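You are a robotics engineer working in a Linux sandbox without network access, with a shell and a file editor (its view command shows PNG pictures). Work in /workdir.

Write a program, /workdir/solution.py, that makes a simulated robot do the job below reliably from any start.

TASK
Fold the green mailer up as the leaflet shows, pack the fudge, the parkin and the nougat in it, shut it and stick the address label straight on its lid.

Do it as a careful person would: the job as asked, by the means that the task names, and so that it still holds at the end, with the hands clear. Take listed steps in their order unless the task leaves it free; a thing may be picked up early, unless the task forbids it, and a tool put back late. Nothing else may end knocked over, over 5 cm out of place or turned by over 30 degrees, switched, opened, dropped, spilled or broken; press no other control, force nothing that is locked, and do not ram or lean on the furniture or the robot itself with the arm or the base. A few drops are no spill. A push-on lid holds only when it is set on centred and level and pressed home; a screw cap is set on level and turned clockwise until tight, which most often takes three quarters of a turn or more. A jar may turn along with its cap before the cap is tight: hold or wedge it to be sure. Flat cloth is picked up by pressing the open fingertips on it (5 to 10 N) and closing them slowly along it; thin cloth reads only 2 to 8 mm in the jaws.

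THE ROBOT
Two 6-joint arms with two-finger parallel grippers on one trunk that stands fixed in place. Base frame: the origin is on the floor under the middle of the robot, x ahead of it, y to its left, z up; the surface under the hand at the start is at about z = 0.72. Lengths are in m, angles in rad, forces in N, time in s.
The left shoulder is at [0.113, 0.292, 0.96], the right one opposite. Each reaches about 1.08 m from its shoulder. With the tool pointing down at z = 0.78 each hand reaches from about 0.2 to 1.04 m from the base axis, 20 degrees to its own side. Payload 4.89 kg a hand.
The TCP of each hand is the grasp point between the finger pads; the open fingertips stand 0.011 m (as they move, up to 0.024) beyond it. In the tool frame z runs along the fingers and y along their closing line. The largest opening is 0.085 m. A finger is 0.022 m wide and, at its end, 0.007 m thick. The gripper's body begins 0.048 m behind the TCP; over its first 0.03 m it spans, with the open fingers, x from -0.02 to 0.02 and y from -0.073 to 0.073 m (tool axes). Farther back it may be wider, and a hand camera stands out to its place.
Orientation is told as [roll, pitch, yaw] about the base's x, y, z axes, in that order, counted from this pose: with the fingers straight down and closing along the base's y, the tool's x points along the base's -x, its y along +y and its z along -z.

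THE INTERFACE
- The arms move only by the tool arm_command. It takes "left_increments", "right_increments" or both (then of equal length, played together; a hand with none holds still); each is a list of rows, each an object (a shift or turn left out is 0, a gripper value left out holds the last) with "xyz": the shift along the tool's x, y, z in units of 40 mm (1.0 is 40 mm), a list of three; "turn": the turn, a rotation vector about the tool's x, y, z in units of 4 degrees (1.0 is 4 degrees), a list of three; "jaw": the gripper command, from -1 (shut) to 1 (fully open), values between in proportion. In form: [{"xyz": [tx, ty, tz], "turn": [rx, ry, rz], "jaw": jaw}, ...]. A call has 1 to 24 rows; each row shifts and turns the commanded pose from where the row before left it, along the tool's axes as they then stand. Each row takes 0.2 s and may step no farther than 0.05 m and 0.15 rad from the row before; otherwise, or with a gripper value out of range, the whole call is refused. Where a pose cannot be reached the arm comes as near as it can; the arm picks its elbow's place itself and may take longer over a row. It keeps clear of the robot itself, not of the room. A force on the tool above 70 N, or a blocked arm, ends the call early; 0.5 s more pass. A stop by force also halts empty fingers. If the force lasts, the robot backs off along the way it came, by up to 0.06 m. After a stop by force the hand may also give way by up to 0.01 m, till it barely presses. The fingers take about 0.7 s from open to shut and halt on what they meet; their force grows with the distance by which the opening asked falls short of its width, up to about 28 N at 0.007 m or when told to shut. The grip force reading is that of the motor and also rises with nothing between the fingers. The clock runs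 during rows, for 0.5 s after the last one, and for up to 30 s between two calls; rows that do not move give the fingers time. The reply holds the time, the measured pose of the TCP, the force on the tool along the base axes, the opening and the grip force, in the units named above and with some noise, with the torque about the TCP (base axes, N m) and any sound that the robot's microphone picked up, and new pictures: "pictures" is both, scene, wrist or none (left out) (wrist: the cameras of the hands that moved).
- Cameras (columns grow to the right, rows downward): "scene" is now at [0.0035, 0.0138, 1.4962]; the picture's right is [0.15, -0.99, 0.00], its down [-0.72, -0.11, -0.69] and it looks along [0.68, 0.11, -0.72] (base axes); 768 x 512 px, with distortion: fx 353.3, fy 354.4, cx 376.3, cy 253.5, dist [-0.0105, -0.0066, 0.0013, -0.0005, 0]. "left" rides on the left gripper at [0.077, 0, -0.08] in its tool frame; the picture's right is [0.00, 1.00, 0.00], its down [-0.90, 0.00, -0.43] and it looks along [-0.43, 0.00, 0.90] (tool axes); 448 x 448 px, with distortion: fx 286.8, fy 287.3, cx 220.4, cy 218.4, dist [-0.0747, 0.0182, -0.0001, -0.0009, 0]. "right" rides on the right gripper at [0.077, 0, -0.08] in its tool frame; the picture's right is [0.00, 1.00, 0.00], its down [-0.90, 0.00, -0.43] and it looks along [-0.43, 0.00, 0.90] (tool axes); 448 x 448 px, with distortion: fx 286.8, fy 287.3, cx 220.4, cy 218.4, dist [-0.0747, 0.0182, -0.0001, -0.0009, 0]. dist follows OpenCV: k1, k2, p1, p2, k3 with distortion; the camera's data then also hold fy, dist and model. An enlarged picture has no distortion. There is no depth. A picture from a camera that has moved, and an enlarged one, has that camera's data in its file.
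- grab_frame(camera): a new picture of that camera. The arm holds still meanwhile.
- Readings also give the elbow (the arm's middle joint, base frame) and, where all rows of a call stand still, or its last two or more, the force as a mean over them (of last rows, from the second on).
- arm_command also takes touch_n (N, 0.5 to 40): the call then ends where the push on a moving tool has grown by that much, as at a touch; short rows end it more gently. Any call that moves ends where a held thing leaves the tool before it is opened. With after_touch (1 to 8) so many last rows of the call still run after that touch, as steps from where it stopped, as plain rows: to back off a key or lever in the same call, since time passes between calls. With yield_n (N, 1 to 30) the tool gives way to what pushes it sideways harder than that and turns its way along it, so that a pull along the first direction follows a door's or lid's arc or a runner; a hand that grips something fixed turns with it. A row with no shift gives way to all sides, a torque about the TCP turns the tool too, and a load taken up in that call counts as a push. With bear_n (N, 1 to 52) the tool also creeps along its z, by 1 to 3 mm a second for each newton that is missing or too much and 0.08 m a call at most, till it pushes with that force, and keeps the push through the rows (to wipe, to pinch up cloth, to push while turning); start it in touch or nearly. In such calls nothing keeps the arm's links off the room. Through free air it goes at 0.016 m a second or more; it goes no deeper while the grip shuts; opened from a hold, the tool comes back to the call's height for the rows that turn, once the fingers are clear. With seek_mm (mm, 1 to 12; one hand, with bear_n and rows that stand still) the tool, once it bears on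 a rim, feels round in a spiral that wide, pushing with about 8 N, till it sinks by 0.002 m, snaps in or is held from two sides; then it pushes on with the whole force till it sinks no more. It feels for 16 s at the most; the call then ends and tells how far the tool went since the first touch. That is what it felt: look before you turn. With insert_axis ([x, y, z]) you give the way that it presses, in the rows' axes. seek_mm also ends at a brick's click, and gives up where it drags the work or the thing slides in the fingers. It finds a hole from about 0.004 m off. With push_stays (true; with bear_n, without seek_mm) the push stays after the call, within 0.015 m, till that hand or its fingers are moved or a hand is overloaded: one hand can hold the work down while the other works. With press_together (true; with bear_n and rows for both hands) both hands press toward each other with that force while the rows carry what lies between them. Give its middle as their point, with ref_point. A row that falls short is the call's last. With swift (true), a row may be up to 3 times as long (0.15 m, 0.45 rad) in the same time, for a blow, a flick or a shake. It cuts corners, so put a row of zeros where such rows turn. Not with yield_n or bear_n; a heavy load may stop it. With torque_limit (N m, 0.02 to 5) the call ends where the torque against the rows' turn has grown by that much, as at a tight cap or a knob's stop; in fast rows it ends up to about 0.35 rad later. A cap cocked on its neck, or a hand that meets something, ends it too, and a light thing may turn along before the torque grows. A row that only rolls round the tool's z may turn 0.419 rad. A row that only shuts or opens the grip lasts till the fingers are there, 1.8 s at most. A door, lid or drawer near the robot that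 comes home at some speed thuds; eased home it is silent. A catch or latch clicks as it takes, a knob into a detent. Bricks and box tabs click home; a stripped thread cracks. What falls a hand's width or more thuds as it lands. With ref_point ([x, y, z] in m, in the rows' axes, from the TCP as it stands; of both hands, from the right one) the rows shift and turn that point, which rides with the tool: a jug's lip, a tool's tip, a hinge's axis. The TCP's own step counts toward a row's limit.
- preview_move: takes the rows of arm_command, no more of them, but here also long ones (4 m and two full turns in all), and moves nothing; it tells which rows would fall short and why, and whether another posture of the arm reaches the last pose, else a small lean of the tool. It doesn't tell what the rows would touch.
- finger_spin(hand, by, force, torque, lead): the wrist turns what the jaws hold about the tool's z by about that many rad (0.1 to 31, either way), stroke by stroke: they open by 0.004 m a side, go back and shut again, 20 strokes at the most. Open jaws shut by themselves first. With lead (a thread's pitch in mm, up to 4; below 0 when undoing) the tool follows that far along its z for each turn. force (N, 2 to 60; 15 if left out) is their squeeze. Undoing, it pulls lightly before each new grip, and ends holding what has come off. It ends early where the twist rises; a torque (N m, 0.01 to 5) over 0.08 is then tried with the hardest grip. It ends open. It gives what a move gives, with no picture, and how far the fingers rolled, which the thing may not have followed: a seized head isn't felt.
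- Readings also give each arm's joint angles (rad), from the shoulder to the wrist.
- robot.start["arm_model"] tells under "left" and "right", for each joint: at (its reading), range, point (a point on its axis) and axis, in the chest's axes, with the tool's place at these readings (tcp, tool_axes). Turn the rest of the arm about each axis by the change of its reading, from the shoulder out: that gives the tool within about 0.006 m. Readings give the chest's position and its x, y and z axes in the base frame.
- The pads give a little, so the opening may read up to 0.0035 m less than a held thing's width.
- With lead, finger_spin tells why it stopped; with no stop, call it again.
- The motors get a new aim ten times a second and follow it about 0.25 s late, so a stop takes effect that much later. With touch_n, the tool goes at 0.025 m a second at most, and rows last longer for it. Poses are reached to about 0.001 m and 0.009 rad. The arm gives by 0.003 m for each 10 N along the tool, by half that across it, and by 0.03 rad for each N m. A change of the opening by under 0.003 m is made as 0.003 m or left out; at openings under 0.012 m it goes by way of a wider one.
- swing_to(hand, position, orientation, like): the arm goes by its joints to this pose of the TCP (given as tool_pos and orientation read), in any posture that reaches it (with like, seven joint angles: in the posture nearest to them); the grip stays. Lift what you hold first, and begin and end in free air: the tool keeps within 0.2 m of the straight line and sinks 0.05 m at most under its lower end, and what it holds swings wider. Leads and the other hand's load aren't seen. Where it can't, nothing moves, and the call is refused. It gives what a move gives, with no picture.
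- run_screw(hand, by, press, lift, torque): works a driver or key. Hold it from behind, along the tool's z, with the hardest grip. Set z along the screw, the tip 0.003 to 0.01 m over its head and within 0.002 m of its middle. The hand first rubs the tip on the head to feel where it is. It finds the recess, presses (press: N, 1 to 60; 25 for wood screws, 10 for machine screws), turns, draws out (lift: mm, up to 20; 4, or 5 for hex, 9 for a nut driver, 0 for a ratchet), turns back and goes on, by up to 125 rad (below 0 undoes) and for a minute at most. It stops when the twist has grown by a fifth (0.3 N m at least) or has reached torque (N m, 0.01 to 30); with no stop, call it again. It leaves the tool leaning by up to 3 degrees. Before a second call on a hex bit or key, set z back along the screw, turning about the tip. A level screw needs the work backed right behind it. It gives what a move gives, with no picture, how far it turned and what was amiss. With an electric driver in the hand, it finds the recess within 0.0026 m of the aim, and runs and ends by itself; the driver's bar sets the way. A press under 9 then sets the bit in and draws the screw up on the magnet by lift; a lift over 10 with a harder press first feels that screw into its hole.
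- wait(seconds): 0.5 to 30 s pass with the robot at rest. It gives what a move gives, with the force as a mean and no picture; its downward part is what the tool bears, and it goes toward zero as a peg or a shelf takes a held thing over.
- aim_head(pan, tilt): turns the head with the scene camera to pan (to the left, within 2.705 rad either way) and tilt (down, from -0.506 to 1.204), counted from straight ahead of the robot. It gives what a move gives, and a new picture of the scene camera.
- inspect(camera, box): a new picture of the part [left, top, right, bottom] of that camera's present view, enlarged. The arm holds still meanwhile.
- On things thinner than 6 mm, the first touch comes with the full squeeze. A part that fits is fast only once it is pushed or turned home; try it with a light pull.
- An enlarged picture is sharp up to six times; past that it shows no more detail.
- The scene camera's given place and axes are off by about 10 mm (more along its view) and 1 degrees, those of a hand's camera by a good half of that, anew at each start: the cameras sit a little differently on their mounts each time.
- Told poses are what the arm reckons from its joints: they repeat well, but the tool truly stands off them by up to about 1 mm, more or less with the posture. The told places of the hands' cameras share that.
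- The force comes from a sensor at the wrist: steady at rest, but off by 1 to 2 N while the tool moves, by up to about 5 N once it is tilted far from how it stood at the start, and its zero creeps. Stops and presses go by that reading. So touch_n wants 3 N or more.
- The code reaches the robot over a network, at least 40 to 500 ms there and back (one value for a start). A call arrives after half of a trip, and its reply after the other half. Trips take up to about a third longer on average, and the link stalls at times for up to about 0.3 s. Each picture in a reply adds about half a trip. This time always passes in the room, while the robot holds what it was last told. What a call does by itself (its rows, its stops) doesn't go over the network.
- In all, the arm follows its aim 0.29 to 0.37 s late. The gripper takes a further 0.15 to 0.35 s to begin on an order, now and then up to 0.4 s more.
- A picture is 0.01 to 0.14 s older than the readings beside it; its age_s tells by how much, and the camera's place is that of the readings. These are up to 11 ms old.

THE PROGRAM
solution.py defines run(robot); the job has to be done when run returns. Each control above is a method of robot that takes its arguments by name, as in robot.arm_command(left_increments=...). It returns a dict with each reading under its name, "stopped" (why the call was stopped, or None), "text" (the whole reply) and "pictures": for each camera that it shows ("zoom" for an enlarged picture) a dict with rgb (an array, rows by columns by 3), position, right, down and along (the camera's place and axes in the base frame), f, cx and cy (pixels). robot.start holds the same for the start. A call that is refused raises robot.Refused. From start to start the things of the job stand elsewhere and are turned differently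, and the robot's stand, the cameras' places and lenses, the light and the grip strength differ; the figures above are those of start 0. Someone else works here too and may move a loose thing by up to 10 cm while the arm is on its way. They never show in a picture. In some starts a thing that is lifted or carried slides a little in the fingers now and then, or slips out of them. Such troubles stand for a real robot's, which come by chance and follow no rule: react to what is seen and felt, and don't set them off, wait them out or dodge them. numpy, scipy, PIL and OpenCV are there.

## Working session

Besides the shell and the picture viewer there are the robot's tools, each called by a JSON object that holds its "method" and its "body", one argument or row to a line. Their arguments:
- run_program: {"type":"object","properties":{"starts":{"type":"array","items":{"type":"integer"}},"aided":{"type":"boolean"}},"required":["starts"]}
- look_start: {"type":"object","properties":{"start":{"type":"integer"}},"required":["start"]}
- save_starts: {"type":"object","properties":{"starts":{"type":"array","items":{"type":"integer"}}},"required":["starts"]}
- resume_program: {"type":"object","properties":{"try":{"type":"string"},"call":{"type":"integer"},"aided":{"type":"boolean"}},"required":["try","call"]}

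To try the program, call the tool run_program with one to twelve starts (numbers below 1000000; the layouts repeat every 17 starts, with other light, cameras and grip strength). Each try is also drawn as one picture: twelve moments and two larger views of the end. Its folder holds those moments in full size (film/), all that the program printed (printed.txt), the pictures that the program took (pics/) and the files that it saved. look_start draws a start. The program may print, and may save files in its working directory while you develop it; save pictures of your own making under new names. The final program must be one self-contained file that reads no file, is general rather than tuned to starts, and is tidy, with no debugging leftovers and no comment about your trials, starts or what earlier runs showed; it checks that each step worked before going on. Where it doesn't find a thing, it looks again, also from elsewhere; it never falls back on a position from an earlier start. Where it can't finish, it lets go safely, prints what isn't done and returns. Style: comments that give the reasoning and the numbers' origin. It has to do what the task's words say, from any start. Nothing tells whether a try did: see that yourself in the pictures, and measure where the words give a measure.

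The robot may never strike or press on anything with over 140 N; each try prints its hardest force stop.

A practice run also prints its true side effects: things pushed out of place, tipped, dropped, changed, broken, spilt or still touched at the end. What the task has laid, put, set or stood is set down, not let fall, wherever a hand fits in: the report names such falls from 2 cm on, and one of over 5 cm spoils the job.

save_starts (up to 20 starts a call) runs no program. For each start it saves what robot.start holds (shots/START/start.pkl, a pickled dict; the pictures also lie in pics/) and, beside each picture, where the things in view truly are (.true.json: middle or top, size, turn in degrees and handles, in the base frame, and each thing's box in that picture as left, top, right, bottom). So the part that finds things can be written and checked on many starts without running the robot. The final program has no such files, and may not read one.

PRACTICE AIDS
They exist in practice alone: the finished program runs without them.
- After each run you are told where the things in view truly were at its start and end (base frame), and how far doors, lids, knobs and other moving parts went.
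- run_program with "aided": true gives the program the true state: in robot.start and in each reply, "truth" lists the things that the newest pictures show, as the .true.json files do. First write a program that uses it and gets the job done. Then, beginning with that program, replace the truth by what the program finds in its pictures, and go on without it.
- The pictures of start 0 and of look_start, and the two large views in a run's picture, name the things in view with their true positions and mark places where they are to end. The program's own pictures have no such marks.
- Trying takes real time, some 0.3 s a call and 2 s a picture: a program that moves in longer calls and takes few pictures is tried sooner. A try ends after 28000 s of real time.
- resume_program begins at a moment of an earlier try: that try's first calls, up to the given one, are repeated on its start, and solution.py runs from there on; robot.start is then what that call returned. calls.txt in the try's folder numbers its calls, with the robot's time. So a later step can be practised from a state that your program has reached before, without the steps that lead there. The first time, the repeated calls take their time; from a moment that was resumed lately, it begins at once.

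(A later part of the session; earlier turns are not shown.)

```bash
cd /workdir; cat src/motion.py src/model.py
```

```text
from dataclasses import dataclass, replace
from functools import partial
from itertools import chain, islice, product

import cv2
import numpy as np
from scipy import ndimage, optimize
from scipy.spatial.transform import Rotation

# ---------------------------------------------------------------------------
# Small geometry.  Lengths are in mm and angles in degrees throughout; they are
# converted only where the robot is read or commanded.
# ---------------------------------------------------------------------------

HANDS = ('left', 'right')
OTHER = {'left': 'right', 'right': 'left'}
SIDE = {'left': -1, 'right': 1}     # sign of the mailer's x on that hand's side
UP = np.array([0., 0., 1.])
TOOL_DOWN = np.diag([-1., 1., -1.])  # tool axes at orientation [0, 0, 0]
OPEN = 85.                          # widest opening
FINGER = 7.                         # thickness of a fingertip


class Failed(Exception):
    """A step did not work and cannot be put right."""


class Missed(Exception):
    """Something was not where it was thought to be; look and try again."""


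def vec(*values):
    return np.array(values, float)


def sin(angle):
    return np.sin(np.radians(angle))


def cos(angle):
    return np.cos(np.radians(angle))


def heading(v):
    return np.degrees(np.arctan2(v[1], v[0]))


def wrap(angle, period=360.):
    return (angle + period / 2) % period - period / 2


def unit(v):
    return v / np.linalg.norm(v)


def steps(first, last, step=6.):
    return np.linspace(first, last, int(np.ceil(abs(last - first) / step)) + 1)


def turn(rotation_vector):
    return Rotation.from_rotvec(np.radians(rotation_vector)).as_matrix()


def level(angle):
    """Level unit vector with this heading."""
    return vec(cos(angle), sin(angle), 0)


def tip_depth(opening):
    """How far the fingertips stand beyond the TCP: they swing on 57 mm links,
    from 24 mm when shut to 11 mm when open."""
    return 24.2 - 53 * (1 - np.sqrt(1 - (opening / 114.3 - 0.08) ** 2))


@dataclass
class Frame:
    """Where a thing stands: a point and a turn about the vertical."""
    origin: np.ndarray
    yaw: float

    def way(self, x, y, z=0.):
        return turn(self.yaw * UP) @ vec(x, y, z)

    def at(self, x, y, z=0.):
        return self.origin + self.way(x, y, z)

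    def to_world(self, points):
        return self.origin + np.asarray(points) @ turn(self.yaw * UP).T

    def to_local(self, points):
        return (np.asarray(points) - self.origin) @ turn(self.yaw * UP)


def gap_between(a, b):
    """How far two frames are apart, with their turn counted at a radius of 150 mm."""
    return np.linalg.norm(a.origin - b.origin) + 150 * abs(np.radians(wrap(a.yaw - b.yaw)))


@dataclass
class Pose:
    """A hand's pose.  The tool is first turned by yaw about the vertical, then
    leant by the level rotation vector lean.  Yaw is not wrapped, so that moving
    between two poses never takes the way through the wrist's end stop."""
    tcp: np.ndarray
    yaw: float
    lean: np.ndarray
    opening: float

    @property
    def axes(self):
        return turn(self.lean) @ turn(self.yaw * UP) @ TOOL_DOWN

    @property
    def tip(self):
        return self.tcp + self.axes[:, 2] * tip_depth(self.opening)

    def shifted(self, by):
        return replace(self, tcp=self.tcp + by)

    def at_height(self, z):
        return self.shifted((z - self.tip[2]) * UP)

    def jaws(self, opening):
        return replace(self, opening=opening)

    def toward(self, other, part):
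        return Pose(self.tcp + part * (other.tcp - self.tcp), self.yaw + part * (other.yaw - self.yaw),
                    self.lean + part * (other.lean - self.lean), other.opening)


def tip_pose(tip, yaw, opening=0., lean=0., toward=0., corner=None):
    """Pose with the fingertips' middle at tip and the wrist leaning toward a
    heading.  With corner, a direction, it is the tips' foremost edge in that
    direction that lies at tip (a finger is 22 mm wide)."""
    pose = Pose(tip, yaw, lean * level(toward + 90), opening)
    axes = pose.axes
    offset = vec(0, 0, tip_depth(opening))
    if corner is not None:
        along = corner @ axes[:, :2]
        offset[:2] = np.sign(along) * (abs(along) > 0.1) * (11, opening / 2 + FINGER)
    return pose.shifted(-axes @ offset)


# ---------------------------------------------------------------------------
# The arms
# ---------------------------------------------------------------------------

def arm_points(hand, pose):
    """Shoulder, elbow, the three wrist joints and the TCP for this pose in the
    arm's usual posture, or None if it is out of reach.  The link lengths are the
    distances between the joints of the robot's arm model."""
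    mirror = vec(1, SIDE[hand], 1)      # work it out for the right arm
    pan_axis = vec(60, -420, 960)
    tcp, x, z = pose.tcp * mirror, pose.axes[:, 0] * mirror, pose.axes[:, 2] * mirror
    wrist3 = tcp - 242 * z
    out = wrist3 - pan_axis
    if np.hypot(*out[:2]) < 200:
        return None
    pan = heading(out) - np.degrees(np.arcsin(134 / np.hypot(*out[:2])))
    ahead, across = level(pan), level(pan + 90)
    link = unit(np.cross(z, across))
    wrist2 = wrist3 - 100 * link
    wrist1 = wrist2 - 127 * across
    reach = vec((wrist1 - pan_axis) @ ahead, wrist1[2] - pan_axis[2])
    span = np.linalg.norm(reach)
    # 425 + 392 mm is the straight arm; the last joint stops at 175 degrees.
    if not 150 < span < 805 or x @ link > cos(12):
        return None
    rise = heading(reach) + np.degrees(np.arccos((span ** 2 + 425 ** 2 - 392 ** 2) / (850 * span)))
    elbow = pan_axis + 425 * (cos(rise) * ahead + sin(rise) * UP) + 7 * across
    return np.array([pan_axis + 138 * across, elbow, wrist1, wrist2, wrist3, tcp]) * mirror


def reaches(hand, *poses):
    return all(arm_points(hand, pose) is not None for pose in poses)


def arm_balls(hand, pose):
    """Balls (x, y, z, radius) that cover forearm, wrist, gripper and camera."""
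    _, elbow, wrist1, wrist2, wrist3, tcp = arm_points(hand, pose)
    x, y, z = pose.axes.T
    half = pose.opening / 2
    links = [(elbow, wrist1, 60), (wrist1, wrist2, 62), (wrist2, wrist3, 62), (wrist3, tcp - 90 * z, 45),
             (tcp - 80 * z + 40 * x, tcp - 80 * z + 77 * x, 20)]
    for s in (-1, 1):
        links += [(pose.tip - 10 * z + s * (half + 3) * y, pose.tip - 40 * z + s * (half + 8) * y, 13),
                  (pose.tip - 50 * z + s * (half + 15) * y, tcp - 80 * z + s * 50 * y, 20)]
    return np.vstack([np.c_[np.linspace(a, b, 5), np.full(5, r)] for a, b, r in links])


def arm_gap(left, right):
    """Room between the two arms at these poses; negative if one can't be reached."""
    if not (reaches('left', left) and reaches('right', right)):
        return -1e3
    a, b = arm_balls('left', left), arm_balls('right', right)
    return (np.linalg.norm(a[:, None, :3] - b[:, :3], axis=2) - a[:, None, 3] - b[:, 3]).min()


def raised(hand, pose, height):
    """The pose with the fingertips raised to this height, or as far toward it as the arm reaches."""
    options = (pose.at_height(z) for z in np.arange(height, pose.tip[2], -10))
    return next((option for option in options if reaches(hand, option)), pose)


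def wrist_middle(hand, point):
    """The yaw at the middle of the wrist's range, for a hand that points down over this point."""
    out = point[:2] * vec(1, SIDE[hand]) - (60, -420)
    return SIDE[hand] * (heading(out) - np.degrees(np.arcsin(134 / max(np.hypot(*out), 200))))


def wrist_yaw(hand, point, yaw, period=360.):
    """Of the yaws equal to this one, that nearest the middle of the wrist's range."""
    middle = wrist_middle(hand, point)
    return middle + wrap(yaw - middle, period)


class Arms:
    """Turns absolute poses into the robot's incremental rows."""

    def __init__(self, robot):
        self.robot = robot
        self.reading = dict(robot.start)
        self.aim = {hand: self.measured(hand) for hand in HANDS}    # the commanded poses
        self.pressing = set()
        self.sounds = []

    def call(self, name, **arguments):
        reply = getattr(self.robot, name)(**arguments)
        self.reading.update(reply)
        self.sounds += ['click'] * reply['text'].count('click')
        return reply

    def measured(self, hand):
        tcp = 1000 * np.array(self.reading[hand + '_tool_pos'])
        rotation = Rotation.from_euler('xyz', self.reading[hand + '_orientation']).as_matrix()
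        back = rotation[:, 2]
        lean = np.degrees(np.arctan2(np.hypot(*back[:2]), back[2])) * level(heading(back) + 90)
        yaw = wrist_yaw(hand, tcp + 242 * back, heading(turn(-lean) @ rotation[:, 0]))
        return Pose(tcp, yaw, lean, float(np.clip(self.opening(hand), 0, OPEN)))

    def opening(self, hand):
        return 1000 * self.reading[hand + '_opening']

    def force(self, hand):
        return np.array(self.reading[hand + '_wrist_force'])

    def heard(self, sound):
        return sound in self.reading['text']

    def go(self, hand, *poses, **options):
        return self.move({hand: poses}, **options)

    def insist(self, hand, pose, **options):
        """Go on to the pose although card slides between the fingers, which the
        robot takes for a lost grip."""
        for _ in range(5):
            if not self.go(hand, pose, **options) or not self.heard('the held thing left'):
                return

    def move(self, paths, step=45., swing=8., **options):
        """Lead each hand through its poses, in step with the other, in rows of at
        most step mm and swing degrees.  Returns whether the move was stopped."""
        rows = {hand: [self.aim[hand]] for hand in paths}
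        for k in range(max(map(len, paths.values()))):
            legs = {hand: (rows[hand][-1], path[min(k, len(path) - 1)]) for hand, path in paths.items()}
            count = max(self._rows_needed(a, b, step, swing) for a, b in legs.values())
            for hand, (a, b) in legs.items():
                rows[hand] += [a.toward(b, (i + 1) / count) for i in range(count)]
        for first in range(0, max(map(len, rows.values())) - 1, 24):
            part = {hand: poses[first:first + 25] for hand, poses in rows.items()}
            if self._play(part, options):
                return True
        return False

    @staticmethod
    def _rows_needed(a, b, step, swing):
        marks = Rotation.from_matrix([a.toward(b, t).axes for t in np.linspace(0, 1, 9)])
        angle = 8 * np.degrees((marks[:-1].inv() * marks[1:]).magnitude().max())
        return max(1, int(np.ceil(max(np.linalg.norm(b.tcp - a.tcp) / step, angle / swing) - 1e-6)))

    def _play(self, part, options):
        """One arm_command.  The robot keeps a hand's commanded pose from call to
        call, except that a hand without rows settles where it stands and a stop
        leaves the aim as far along the rows as the tool got."""
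        increments = {}
        for hand, poses in part.items():
            increments[hand + '_increments'] = [
                {'xyz': ((b.tcp - a.tcp) @ a.axes / 40).tolist(),
                 'turn': (np.degrees(Rotation.from_matrix(a.axes.T @ b.axes).as_rotvec()) / 4).tolist(),
                 **({'jaw': 2 * b.opening / OPEN - 1} if b.opening != a.opening else {})}
                for a, b in zip(poses, poses[1:])]
        stopped = self.call('arm_command', **increments, **options)['stopped']
        self.pressing -= set(part)
        for hand in HANDS:
            now = self.measured(hand)
            if self.heard(hand + ' hand out of reach'):
                self.aim[hand], stopped = replace(now, opening=part[hand][-1].opening), True
            elif hand in part and self.heard('the commanded pose is now the measured one'):
                self.aim[hand] = now
            elif hand in part:
                self.aim[hand] = self._nearest(part[hand], now.tcp) if stopped else part[hand][-1]
            elif hand not in self.pressing:
                self.aim[hand] = replace(now, opening=self.aim[hand].opening)
        if self.heard('the arm was blocked'):
            raise Failed('an arm was blocked')
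        return bool(stopped)

    @staticmethod
    def _nearest(poses, point):
        options = []
        for a, b in zip(poses, poses[1:]):
            line = b.tcp - a.tcp
            options.append(a.toward(b, np.clip((point - a.tcp) @ line / (line @ line + 1e-9), 0, 1)))
        return min(options, key=lambda pose: np.linalg.norm(pose.tcp - point))

    def travel(self, targets, height):
        """Go to these poses by way of a safe height of the fingertips."""
        self.move({hand: (raised(hand, self.aim[hand], height), raised(hand, pose, height), pose)
                   for hand, pose in targets.items()})

    def feel(self, hand, way, force=3., step=2.):
        """Move by way until something is touched; returns whether it was."""
        return self.go(hand, self.aim[hand].shifted(way), step=step, touch_n=force)

    def jaws(self, hand, opening):
        self.go(hand, self.aim[hand].jaws(opening))

    def press(self, hand, force):
        """Come down on the work and go on pressing while the other hand works.
        The push is built up straight down (the arm gives 1 mm for 2 N), since a
        leaning tool that creeps along its fingers would shove the work aside."""
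        if not self.feel(hand, -16 * UP):
            return False
        self.go(hand, self.aim[hand].shifted(-force / 2 * UP))
        self.hold_down(hand, -self.force(hand) @ self.aim[hand].axes[:, 2])
        return True

    def hold_down(self, hand, force):
        self.go(hand, self.aim[hand], bear_n=float(np.clip(force, 1, 50)), push_stays=True)
        self.pressing.add(hand)

    def let_up(self, hand, by=20.):
        """End a press.  The commanded pose lies deep in the work by then; it is
        raised first, and taken from the readings again once the hand is free."""
        depth = max(0., (self.measured(hand).tcp - self.aim[hand].tcp)[2])
        self.insist(hand, self.aim[hand].shifted((depth + by) * UP))
        self.settle(hand)

    def settle(self, hand):
        """Take the commanded pose of a free hand from the readings: increments add up small errors."""
        now, aim = self.measured(hand), self.aim[hand]
        self.aim[hand] = replace(now, yaw=aim.yaw + wrap(now.yaw - aim.yaw), opening=aim.opening)


# ---------------------------------------------------------------------------
# The mailer.  Its frame lies on the table under the middle of the base, with x
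# to its right and y toward the lid.  The sizes are those of the flat blank.
# ---------------------------------------------------------------------------

TABLE = 720.
CARD = 2.6                  # thickness; the creases hinge half way through it
HALF_LENGTH, HALF_DEPTH = 103.2, 64.
WALL = 73.
LID, TUCK = 124.7, 66.3
MIDDLE = vec(0, 60, 0)      # of the smallest circle round the blank
SQUARE = -90.               # the mailer's yaw with its front toward the robot


def _panels():
    """name: (the panel it hangs on, its outline).  An outline begins at one end of
    the crease and ends at the other, and runs counter-clockwise."""
    def whole(half):
        return half + [(-x, y) for x, y in half[::-1]]

    panels = {
        'base': (None, whole([(103.2, -64), (103.2, 64)])),
        'front': ('base', whole([(-100, -64), (-100, -136.6), (-11, -136.6), (-8, -129)])),
        'back': ('base', whole([(100, 64), (100, 137)])),
        'lid': ('back', whole([(92, 137), (92, 261.7)])),
        'tuck': ('lid', whole([(87, 261.7), (87, 308), (81, 322), (67, 328)]))}
    on_the_right = {
        'outer': ('base', [(103.2, -64), (176.3, -64), (176.3, 64), (103.2, 64)]),
        'top': ('outer', [(176.3, -64), (183, -64), (183, 64), (176.3, 64)]),
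        'inner': ('top', [(183, -58), (255.2, -58), (255.2, 58), (183, 58)]),
        'front ear': ('front', [(100, -135), (135, -133), (160, -119), (160, -66.5), (100, -66.5)]),
        'back ear': ('back', [(100, 66.5), (160, 66.5), (160, 119), (135, 133), (100, 135)]),
        'wing': ('lid', [(92, 139), (135, 160), (156, 191), (156, 232), (92, 255)])}
    for name, (parent, outline) in on_the_right.items():
        for side in HANDS:
            points = [(SIDE[side] * x, y) for x, y in outline][::SIDE[side]]
            panels[f'{side} {name}'] = (f'{side} {parent}' if parent in on_the_right else parent, points)
    return {name: (parent, np.c_[outline, np.zeros(len(outline))]) for name, (parent, outline) in panels.items()}


PANELS = _panels()


def panel_frames(folds):
    """name: the rotation and shift that take a panel from the flat blank (z from the
    card's middle) to its place in the mailer, with the creases folded by these angles."""
    frames = {}
    for name, (parent, outline) in PANELS.items():
        rotation, shift = frames.get(parent, (np.eye(3), CARD / 2 * UP))
        if folds.get(name):
            fold = turn(folds[name] * unit(outline[0] - outline[-1]))
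            rotation, shift = rotation @ fold, shift + rotation @ (outline[0] - fold @ outline[0])
        frames[name] = rotation, shift
    return frames


def placed(name, folds, points):
    rotation, shift = panel_frames(folds)[name]
    return points @ rotation.T + shift


def mailer_points(folds):
    """The corners of all panels."""
    return np.vstack([PANELS[name][1] @ rotation.T + shift for name, (rotation, shift) in panel_frames(folds).items()])
```

```bash
cd /workdir; cat src/vision.py src/things.py
```

```text
# ---------------------------------------------------------------------------
# Pictures
# ---------------------------------------------------------------------------

class View:
    """One picture without distortion, its camera's place, and its colours.

    Colours are told as log(R/G) and log(B/G) less those of the table's wood in the
    same picture, which cancels the light and the camera's cast.  On that scale white
    lies at (-0.25, 0.45), the card at (-0.8, 0.2), the parkin at (0.9, 0.1), the nougat
    at (0.1, 0.55) and the fudge at (-0.1, -0.9)."""

    def __init__(self, picture, camera, error, wood=None):
        self.camera, self.error = camera, error
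        self.told = 1000 * np.array(picture['position']), np.array([picture[k] for k in ('right', 'down', 'along')])
        self.focus, self.centre = picture['f'], vec(picture['cx'], picture['cy'])
        rgb = picture['rgb']
        if 'dist' in picture:
            lens, plain = (np.array([[self.focus, 0, picture['cx']], [0, fy, picture['cy']], [0, 0, 1]])
                           for fy in (picture['fy'], self.focus))
            rgb = cv2.undistort(rgb, lens, np.array(picture['dist']), None, plain)
        self.size = vec(*rgb.shape[1::-1])
        red, green, blue = cv2.split(np.log(cv2.GaussianBlur(rgb.astype(np.float32), (0, 0), 0.6) + 8))
        colours = np.dstack([red - green, blue - green, green])
        table = self.sample(colours, self.project(TABLE_GRID))
        table = table[(table[:, 0] - table[:, 1] > 0.4) & (table[:, 0] > 0.1) & (table[:, 2] > 4)]
        self.wood = np.median(table, axis=0) if len(table) > 60 or wood is None else wood
        self.red, self.blue, self.light = cv2.split(colours - self.wood)
        # 0 on the wood, 1 on the card
        self.green = np.clip(np.minimum(-self.red / 0.7, (0.55 - self.blue) / 0.22), 0, 1)
        other = (self.green < 0.6) & ((self.blue > 0.3) | (self.light < -1.3))
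        other = cv2.morphologyEx(other.astype(np.uint8), cv2.MORPH_OPEN, np.ones((7, 7), np.uint8))
        self.screened = cv2.dilate(other, np.ones((9, 9), np.uint8)).astype(np.float32)   # by an arm, say

    def place(self, error=None):
        """The camera's position and axes, put right by its error on the mount: a
        shift and a turn in its own axes."""
        error = self.error if error is None else error
        position, axes = self.told
        return position + error[:3] @ axes, turn(error[3:]) @ axes

    def project(self, points, error=None):
        position, axes = self.place(error)
        seen = (points - position) @ axes.T
        return self.centre + self.focus * seen[..., :2] / np.maximum(seen[..., 2:], 1)

    def on_level(self, pixels, z):
        position, axes = self.place()
        rays = np.c_[(pixels - self.centre) / self.focus, np.ones(len(pixels))] @ axes
        return position + rays * (z - position[2]) / np.minimum(rays[:, 2:], -1e-3)

    def inside(self, pixels, margin=0):
        return ((pixels >= margin) & (pixels <= self.size - 1 - margin)).all(-1)

    @staticmethod
    def sample(image, pixels):
        flat = np.clip(pixels, -9, 9999).reshape(1, -1, 2).astype(np.float32)
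        parts = [cv2.remap(image, flat[:, i:i + 30000], None, cv2.INTER_LINEAR) for i in range(0, flat.shape[1], 30000)]
        return np.concatenate(parts, 1).reshape(pixels.shape[:-1] + image.shape[2:])


# The part of the table that the hands reach.
TABLE_GRID = np.array([(x, y, TABLE) for x in range(350, 1000, 10) for y in range(-600, 600, 10)])


def _blank_map():
    """The number of the panel (from 1) at each mm of the flat blank."""
    image = np.zeros((700, 700), np.uint8)
    for number, (_, outline) in enumerate(PANELS.values(), 1):
        cv2.fillPoly(image, [np.int32(16 * (outline[:, :2] + 350))], number, shift=4)
    return image


BLANK_MAP = _blank_map()


def panel_at(points):
    column, row = np.moveaxis(np.clip(np.round(points[..., :2]) + 350, 0, 699).astype(int), -1, 0)
    return BLANK_MAP[row, column] - 1.


def _rim():
    """Points every 6 mm round each panel: the panel's number, the point, the way
    outward, and whether the card is cut there (or only creased)."""
    found = []
    for number, (_, outline) in enumerate(PANELS.values()):
        for a, b in zip(outline, np.roll(outline, -1, 0)):
            count = int(np.linalg.norm(b - a) / 6)
            found += [(number, a + (i + 0.5) / count * (b - a), np.cross(unit(b - a), UP)) for i in range(count)]
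    number, point, outward = map(np.array, zip(*found))
    return number, point, outward, panel_at(point + 1.4 * outward) < 0


RIM_PANEL, RIM, RIM_OUT, RIM_CUT = _rim()


class Outline:
    """The points of the mailer's rim at which a picture should turn from green to
    something else: its silhouette, and the cut edges, which show the brown core."""

    def __init__(self, view, box, folds):
        self.view = view
        rotations, shifts = map(np.array, zip(*panel_frames(folds).values()))
        eye = box.to_local(view.place()[0])

        def turned(vectors):
            return np.einsum('nij,nj->ni', rotations[RIM_PANEL], vectors)

        def hits(points):
            """How far toward each point its ray meets each panel; inf if it does not."""
            start = np.einsum('kij,ki->kj', rotations, eye - shifts)[:, None]
            ray = (points - eye) @ rotations
            part = -start[..., 2] / np.where(ray[..., 2], ray[..., 2], 1e-9)
            met = panel_at(start + part[..., None] * ray) == np.arange(len(PANELS))[:, None]
            return np.where(met & (part > 0), part, np.inf)

        normal, outward = rotations[RIM_PANEL, :, 2], turned(RIM_OUT)
        sight = eye - turned(RIM) - shifts[RIM_PANEL]
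        distance = np.linalg.norm(sight, axis=1)
        sight /= distance[:, None]
        facing = (normal * sight).sum(1)
        flat = RIM + np.outer(np.sign(facing), CARD / 2 * UP)
        points = turned(flat) + shifts[RIM_PANEL]
        across = np.cross(np.cross(normal, outward), sight) * np.sign(facing)[:, None]
        across /= np.linalg.norm(across, axis=1, keepdims=True)
        hidden = hits(points - 2 * across).min(0) < 1 - (2 + 4 / np.maximum(abs(facing), 0.3)) / distance
        cut = RIM_CUT * CARD * (outward * sight).sum(1) * view.focus / distance > 1.5
        bare = np.isinf(hits(points + 2.5 * across).min(0)) & np.isinf(hits(points + 6 * across).min(0))
        pixels = view.project(box.to_world(points))
        keep = (~hidden & (cut | bare) & (abs(facing) > 0.08) & view.inside(pixels, 6)
                & (view.sample(view.screened, pixels) == 0))
        self.panel, self.flat, self.pixels = RIM_PANEL[keep], flat[keep], pixels[keep]
        normals = view.project(box.to_world(points + across))[keep] - self.pixels
        self.normals = normals / np.linalg.norm(normals, axis=1, keepdims=True)
        self.scale = view.focus / distance[keep]    # pixels to the mm

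    def search(self, reach):
        """Look up to reach mm across the outline for the steepest drop of green;
        keeps how many pixels off it lies and how clear it is (0 to 1)."""
        reach = max(2., reach * np.median(self.scale))
        offsets = np.arange(-reach - 1.5, reach + 1.6, 0.5)
        across = self.pixels[:, None] + offsets[:, None] * self.normals[:, None]
        along = self.normals[:, None, ::-1] * (1, -1)
        profile = np.mean([self.view.sample(self.view.green, across + k * along) for k in (-3, -1, 1, 3)], axis=0)
        drop = profile[:, :-4] - profile[:, 4:]
        best = np.argmax((drop * (1 - 0.5 * (offsets[2:-2] / (reach + 1)) ** 2))[:, 1:-1], axis=1) + 1
        before, peak, after = (drop[np.arange(len(best)), best + k] for k in (-1, 0, 1))
        self.off = offsets[best + 2] + np.clip(0.25 * (after - before) / np.maximum(2 * peak - before - after, 1e-3), -0.5, 0.5)
        self.clear = np.clip((peak - 0.08) / 0.2, 0, 1)
        return self

    def misfit(self, box, folds, error):
        """How many pixels the edges that were found lie off those of this state."""
        rotations, shifts = map(np.array, zip(*panel_frames(folds).values()))
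        points = box.to_world(np.einsum('nij,nj->ni', rotations[self.panel], self.flat) + shifts[self.panel])
        return ((self.view.project(points, error) - self.pixels) * self.normals).sum(1) - self.off

    def matched(self, reach=2.):
        """For each point, how well (0 to 1) an edge is seen within reach of it."""
        if not len(self.panel):
            return np.zeros(0)
        self.search(reach)
        return self.clear * (abs(self.off) < np.maximum(1.9, reach * self.scale))

    def agreement(self, reach=2.):
        """The part of the outline that the picture bears out."""
        return self.matched(reach).sum() / max(len(self.panel), 30)


def fit_mailer(views, box, folds, free=(), reaches=(12, 8, 5, 3, 2, 2), apart=None):
    """Move the mailer's model, with the folds named in free, until its outline lies on
    the edges in the views; they are sought within each of the reaches (mm) in turn.
    With apart, where each view alone puts the mailer, the cameras' errors are fitted too."""
    cameras = sorted({view.camera for view in views}) if apart else []
    errors = {view.camera: view.error for view in views}
    first = np.concatenate([box.origin[:2], [box.yaw], [folds.get(name, 0) for name in free], np.zeros(6 * len(cameras))])
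    # What is not seen stays near where it was thought to be; the cameras' figures are the robot's.
    spread = np.concatenate([(20, 20, 5), np.full(len(free), 3.)] + [(10, 10, 10, 1, 1, 1)] * len(cameras))

    def state(values):
        found = dict(zip(cameras, values[3 + len(free):].reshape(-1, 6)))
        return (Frame(vec(*values[:2], TABLE), values[2]), {**folds, **dict(zip(free, values[3:]))}, {**errors, **found})

    def misfit(values):
        box, folds, errors = state(values)
        return np.concatenate([outline.misfit(box, folds, errors[outline.view.camera]) for outline in outlines])

    values = first
    for reach in reaches:
        box, folds, _ = state(values)
        outlines = [Outline(view, own, folds) for view, own in zip(views, apart or [box] * len(views))]
        outlines = [outline.search(reach) for outline in outlines if len(outline.panel)]
        if not outlines:
            break
        clear = np.concatenate([outline.clear for outline in outlines])
        tolerance = np.concatenate([np.maximum(0.6, (30 if apart else reach / 3) * outline.scale) for outline in outlines])
        now = misfit(values)
        slopes = np.array([misfit(values + 0.05 * row) - now for row in np.eye(len(values))]).T / 0.05
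        step = np.zeros(len(values))
        for _ in range(4):      # Gauss-Newton with Cauchy weights
            weighted = slopes.T * clear / (1 + ((now + slopes @ step) / tolerance) ** 2)
            step = -np.linalg.solve(weighted @ slopes + np.diag(spread ** -2.), weighted @ now + (values - first) / spread ** 2)
        values, apart = values + step, None
        for view in views:
            view.error = state(values)[2][view.camera]
    return state(values)[:2]


def silhouette(view, box, folds):
    """The pixels that the mailer covers, at a quarter of the picture's size."""
    canvas = np.zeros(view.green[::4, ::4].shape, np.uint8)
    for name, (rotation, shift) in panel_frames(folds).items():
        pixels = view.project(box.to_world(PANELS[name][1] @ rotation.T + shift))
        cv2.fillPoly(canvas, [np.int32(4 * np.clip(pixels, -4e3, 4e3))], 1, shift=4)
    return canvas > 0


def largest(mask):
    count, labels, stats, _ = cv2.connectedComponentsWithStats(mask.astype(np.uint8))
    return labels == (1 + np.argmax(stats[1:, cv2.CC_STAT_AREA]) if count > 1 else -1)


def pixels_of(mask):
    return np.argwhere(mask)[:, ::-1].astype(float)


def best_fold(view, box, folds, name):
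    """The angle of this crease at which most edges are seen and fewest are missed."""
    def score(angle):
        return (Outline(view, box, {**folds, name: angle}).matched(3) - 0.5).sum() + 4 * (angle == folds[name])
    return max([folds[name], *range(0, 115, 3)], key=score)


def cover_mailer(view, folds, guesses):
    """Of the places near these guesses, that where the mailer's silhouette covers most
    green and least of the table."""
    gain = np.where(view.green > 0.5, 1, view.screened - 1)[::4, ::4]

    def frame(values):
        return Frame(vec(*values[:2], TABLE), values[2])

    def cost(values):
        return -gain[silhouette(view, frame(values), folds)].sum()
    simplex = np.vstack([np.zeros(3), np.diag((25, 25, 6))])
    fits = [optimize.minimize(cost, first, method='Nelder-Mead', options={'initial_simplex': first + simplex, 'xatol': 0.7, 'fatol': 99})
            for first in sorted((vec(*box.origin[:2], box.yaw) for box in guesses), key=cost)[:3]]
    return frame(min(fits, key=lambda fit: fit.fun).x)


def search_mailer(view, folds):
    """Where the mailer roughly stands: on the largest patch of green (the leaflet's
    drawings are smaller), turned so that it covers it best.  None if there is no green."""
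    patch = largest(ndimage.binary_closing(view.green > 0.5, iterations=2))[::4, ::4]
    if patch.sum() < 20:
        return None

    def middle(mask):
        return view.on_level(4 * pixels_of(mask), TABLE).mean(0) if mask.any() else spot

    def centred(yaw):
        box = Frame(spot, yaw)
        for _ in range(3):
            box = Frame(box.origin + 0.85 * (spot - middle(silhouette(view, box, folds))), yaw)
        return box
    spot = middle(patch)
    return cover_mailer(view, folds, [centred(yaw) for yaw in range(-180, 180, 10)])


# ---------------------------------------------------------------------------
# The sweets, the label and the free table
# ---------------------------------------------------------------------------

SWEETS = {'fudge': (95., 52.), 'parkin': (88., 55.), 'nougat': (85., 48.)}     # length and width
SWEET_HEIGHT = 16.
LABEL = (100., 92.)         # x along its print; y from the barcode, which overhangs the feeder, to the blue band
FEEDER_TOP = TABLE + 75


def block(length, width, *heights):
    return np.array([(x * length / 2, y * width / 2, z) for z in heights for x, y in ((1, 1), (-1, 1), (-1, -1), (1, -1))])


def fit_blocks(view, mask, corners, z):
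    """Fit a block that stands at height z to each patch of the mask that has about its
    size.  Its picture is convex, so it is compared by how far it extends in each of 24
    directions.  Yields the mean misfit in mm and the frame."""
    ways = np.array([level(angle)[:2] for angle in range(0, 360, 15)]).T
    count, labels, stats, centres = cv2.connectedComponentsWithStats(mask.astype(np.uint8))
    for number in 1 + np.nonzero(stats[1:, cv2.CC_STAT_AREA] > 40)[0]:
        middle = view.on_level(centres[number][None], z + corners[:, 2].mean())[0]
        scale = view.focus / np.linalg.norm(middle - view.place()[0])
        if not 0.6 < np.hypot(*stats[number, 2:4]) / scale / np.ptp(corners[:, 0]) < 2:
            continue
        extent = (pixels_of(labels == number) @ ways).max(0) + 0.3

        def misfit(values):
            return ((view.project(Frame(vec(*values[:2], z), values[2]).to_world(corners)) @ ways).max(0) - extent) / scale
        best = min((optimize.least_squares(misfit, (*middle[:2], yaw), loss='soft_l1', max_nfev=20) for yaw in (0, 45, 90, 135)),
                   key=lambda fit: fit.cost)
        yield abs(best.fun).mean(), Frame(vec(*best.x[:2], z), best.x[2])


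def without_specks(mask):
    square = np.ones((3, 3), np.uint8)
    return cv2.morphologyEx(cv2.morphologyEx(mask.astype(np.uint8), cv2.MORPH_CLOSE, square), cv2.MORPH_OPEN, square) > 0


def wrapper_mask(view, name):
    """Thresholds about half way from the wood to each wrapper's colour.  Glare moves
    colours toward white, so the fudge is told from the wood by its hue about white."""
    red, blue = view.red, view.blue
    mask = {'fudge': (blue < 0.03) & (red > -0.33) & (red + 0.25 < 0.27 * (0.45 - blue)) & (view.light > -0.9),
            'parkin': red > 0.42,
            'nougat': (blue > 0.3) & (red + 0.5 * blue > 0.17) & (red < 0.35) & (view.light > -0.9)}[name]
    return without_specks(mask)


def label_mask(view):
    return (view.light > -0.15) & (view.blue > 0.22) & (view.red < -0.08) & (view.red > -0.55)


def patches(view, mask, z):
    """The places, at height z, of the mask's largest patches that are within the hands' range."""
    count, _, stats, centres = cv2.connectedComponentsWithStats(mask.astype(np.uint8))
    order = [number for number in 1 + np.argsort(-stats[1:, cv2.CC_STAT_AREA]) if 25 < stats[number, cv2.CC_STAT_AREA]]
    places = view.on_level(centres[order], z)
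    sizes = np.sqrt(stats[order, cv2.CC_STAT_AREA]) * np.linalg.norm(places - view.place()[0], axis=1) / view.focus
    return places[(abs(places[:, :2] - (680, 0)) < (400, 720)).all(1) & (sizes < 110)][:4]


def find_sweet(view, name, z=TABLE):
    fits = list(fit_blocks(view, wrapper_mask(view, name), block(*SWEETS[name], 0, SWEET_HEIGHT), z))
    misfit, frame = min(fits, key=lambda fit: fit[0], default=(99, None))
    return frame if misfit < 2.5 else None


def find_label(view, z=FEEDER_TOP):
    """The label is the white patch of its size with a blue band 35 mm from its middle."""
    band = np.array([(x, 36, 0) for x in range(-42, 43, 3)])
    for misfit, frame in sorted(fit_blocks(view, label_mask(view), block(*LABEL, 0), z), key=lambda fit: fit[0]):
        for yaw in (frame.yaw, frame.yaw + 180):
            pixels = view.project(Frame(frame.origin, yaw).to_world(band))
            blue = (view.sample(view.red, pixels) < -0.5) & (view.sample(view.blue, pixels) > 0.5)
            if misfit < 2.5 and blue.mean() > 0.4:
                return Frame(frame.origin, wrap(yaw))
    return None


class Room:
    """The table from above in cells of 5 mm: how far each is from the nearest thing."""
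    X, Y = np.meshgrid(np.arange(100, 1300, 5.), np.arange(-900, 900, 5.), indexing='ij')

    def __init__(self, view, box):
        cells = np.dstack([self.X, self.Y, np.full_like(self.X, TABLE)])
        pixels = view.project(cells)
        red, blue, light, green = (view.sample(image, pixels) for image in (view.red, view.blue, view.light, view.green))
        wood = view.inside(pixels) & (abs(red + 0.2 * blue) < 0.11) & (blue < 0.27) & (light > -1.2) & (green < 0.5)
        blank = ndimage.binary_dilation(panel_at(box.to_local(cells)) >= 0, iterations=2)
        flat = ~without_specks(~wood & (green < 0.5) & ~blank)
        self.front = self.X[np.argmax(flat[:, abs(self.Y[0]) < 250].mean(1) > 0.8), 0]    # the table's near edge
        # The mailer may overhang the near edge, but not as far as the robot's trunk.
        self.to_things = 5 * ndimage.distance_transform_edt((flat | (self.X < self.front + 20)) & (self.X > 180))
        self.to_anything = 5 * ndimage.distance_transform_edt(~without_specks(~wood))

    def at(self, points, distances=None):
        cells = np.round((points[..., :2] - (self.X[0, 0], self.Y[0, 0])) / 5).astype(int)
        row, column = np.moveaxis(np.clip(cells, 0, np.array(self.X.shape) - 1), -1, 0)
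        return (self.to_things if distances is None else distances)[row, column]

    def round_blank(self, places):
        """The room round the flat blank with its MIDDLE at these (x, y, yaw)."""
        x, y = (RIM[RIM_CUT][::4] - MIDDLE).T[:2]
        px, py, yaw = (places[..., k, None] for k in range(3))
        return self.at(np.stack([px + cos(yaw) * x - sin(yaw) * y, py + sin(yaw) * x + cos(yaw) * y], -1)).min(-1)

    def shift_nearer(self, box, goal):
        """A straight shift of the blank that brings it nearer the goal and meets nothing."""
        first, aim = vec(*box.at(*MIDDLE)[:2], box.yaw), heading(goal.at(*MIDDLE) - box.at(*MIDDLE))

        def merit(angle):
            room = self.round_blank(first + np.outer(np.linspace(20, 120, 11), level(aim + angle)))
            return min(room.min(), 15) - abs(angle) / 10
        return 120 * level(aim + max(range(-70, 71, 10), key=merit))

    def ways(self, start, goal):
        """Ways to slide the blank from one frame to another, best first, each with the
        room it leaves.  A way has one stop and shares the turn among its legs."""
        first, change = vec(*start.at(*MIDDLE)[:2], start.yaw), wrap(goal.yaw - start.yaw)
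        knots = np.array([
            [first, (x, y, start.yaw + before * total), (x, y, start.yaw + after * total), (*goal.at(*MIDDLE)[:2], start.yaw + total)]
            for x in np.arange(max(400, self.front + 130), 740, 40) for y in range(-200, 300, 40)
            for before, after in ((0, 0), (0, 0.5), (0, 1), (0.25, 0.75), (0.5, 0.5), (0.5, 1), (1, 1))
            for total in (change, change - np.copysign(360, change)) if abs(total) < 230])
        places = knots[:, :-1, None] + np.linspace(0, 1, 21)[1:, None] * np.diff(knots, axis=1)[:, :, None]
        room = self.round_blank(places).reshape(len(knots), -1)
        length = np.linalg.norm(np.diff(knots, axis=1) * (1, 1, 3), axis=2).sum(1)
        # Near its start the blank has only the room that it was given.
        least = room[:, 4:].min(1)
        merit = np.minimum(least, 35) + 0.3 * np.minimum(room, 35).mean(1) + np.minimum(room.min(1), 10) - length / 100
        for best in np.argsort(-merit):
            yield least[best], [Frame(Frame(vec(x, y, TABLE), yaw).at(*-MIDDLE), yaw)
                                for x, y, yaw in places[best, :, 1::2].reshape(-1, 3)]


class Eyes:
    """Takes pictures and keeps what is known of each camera."""

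    def __init__(self, arms):
        self.arms = arms
        self.errors = {camera: np.zeros(6) for camera in ('scene', *HANDS)}
        self.woods = {}
        start = arms.reading['pictures']
        self.scene = self.view(start['scene'], 'scene')

    def view(self, picture, camera):
        view = View(picture, camera, self.errors[camera], self.woods.get(camera))
        self.woods[camera] = view.wood
        return view

    def grab(self, camera):
        return self.view(self.arms.call('grab_frame', camera=camera)['pictures'][camera], camera)

    def zoom(self, points, margin=40.):
        """An enlarged picture of the scene camera that holds these points."""
        pixels = self.scene.project(np.vstack([points + margin * way for way in np.vstack([np.eye(3), -np.eye(3)])]))
        size = self.scene.size
        half = size * np.clip((np.ptp(pixels, axis=0) / size).max(), 0.17, 1) / 2
        middle = np.clip((pixels.min(0) + pixels.max(0)) / 2, half, size - half)
        box = [int(round(value)) for value in (*(middle - half), *(middle + half))]
        return self.view(self.arms.call('inspect', camera='scene', box=box)['pictures']['zoom'], 'scene')
```

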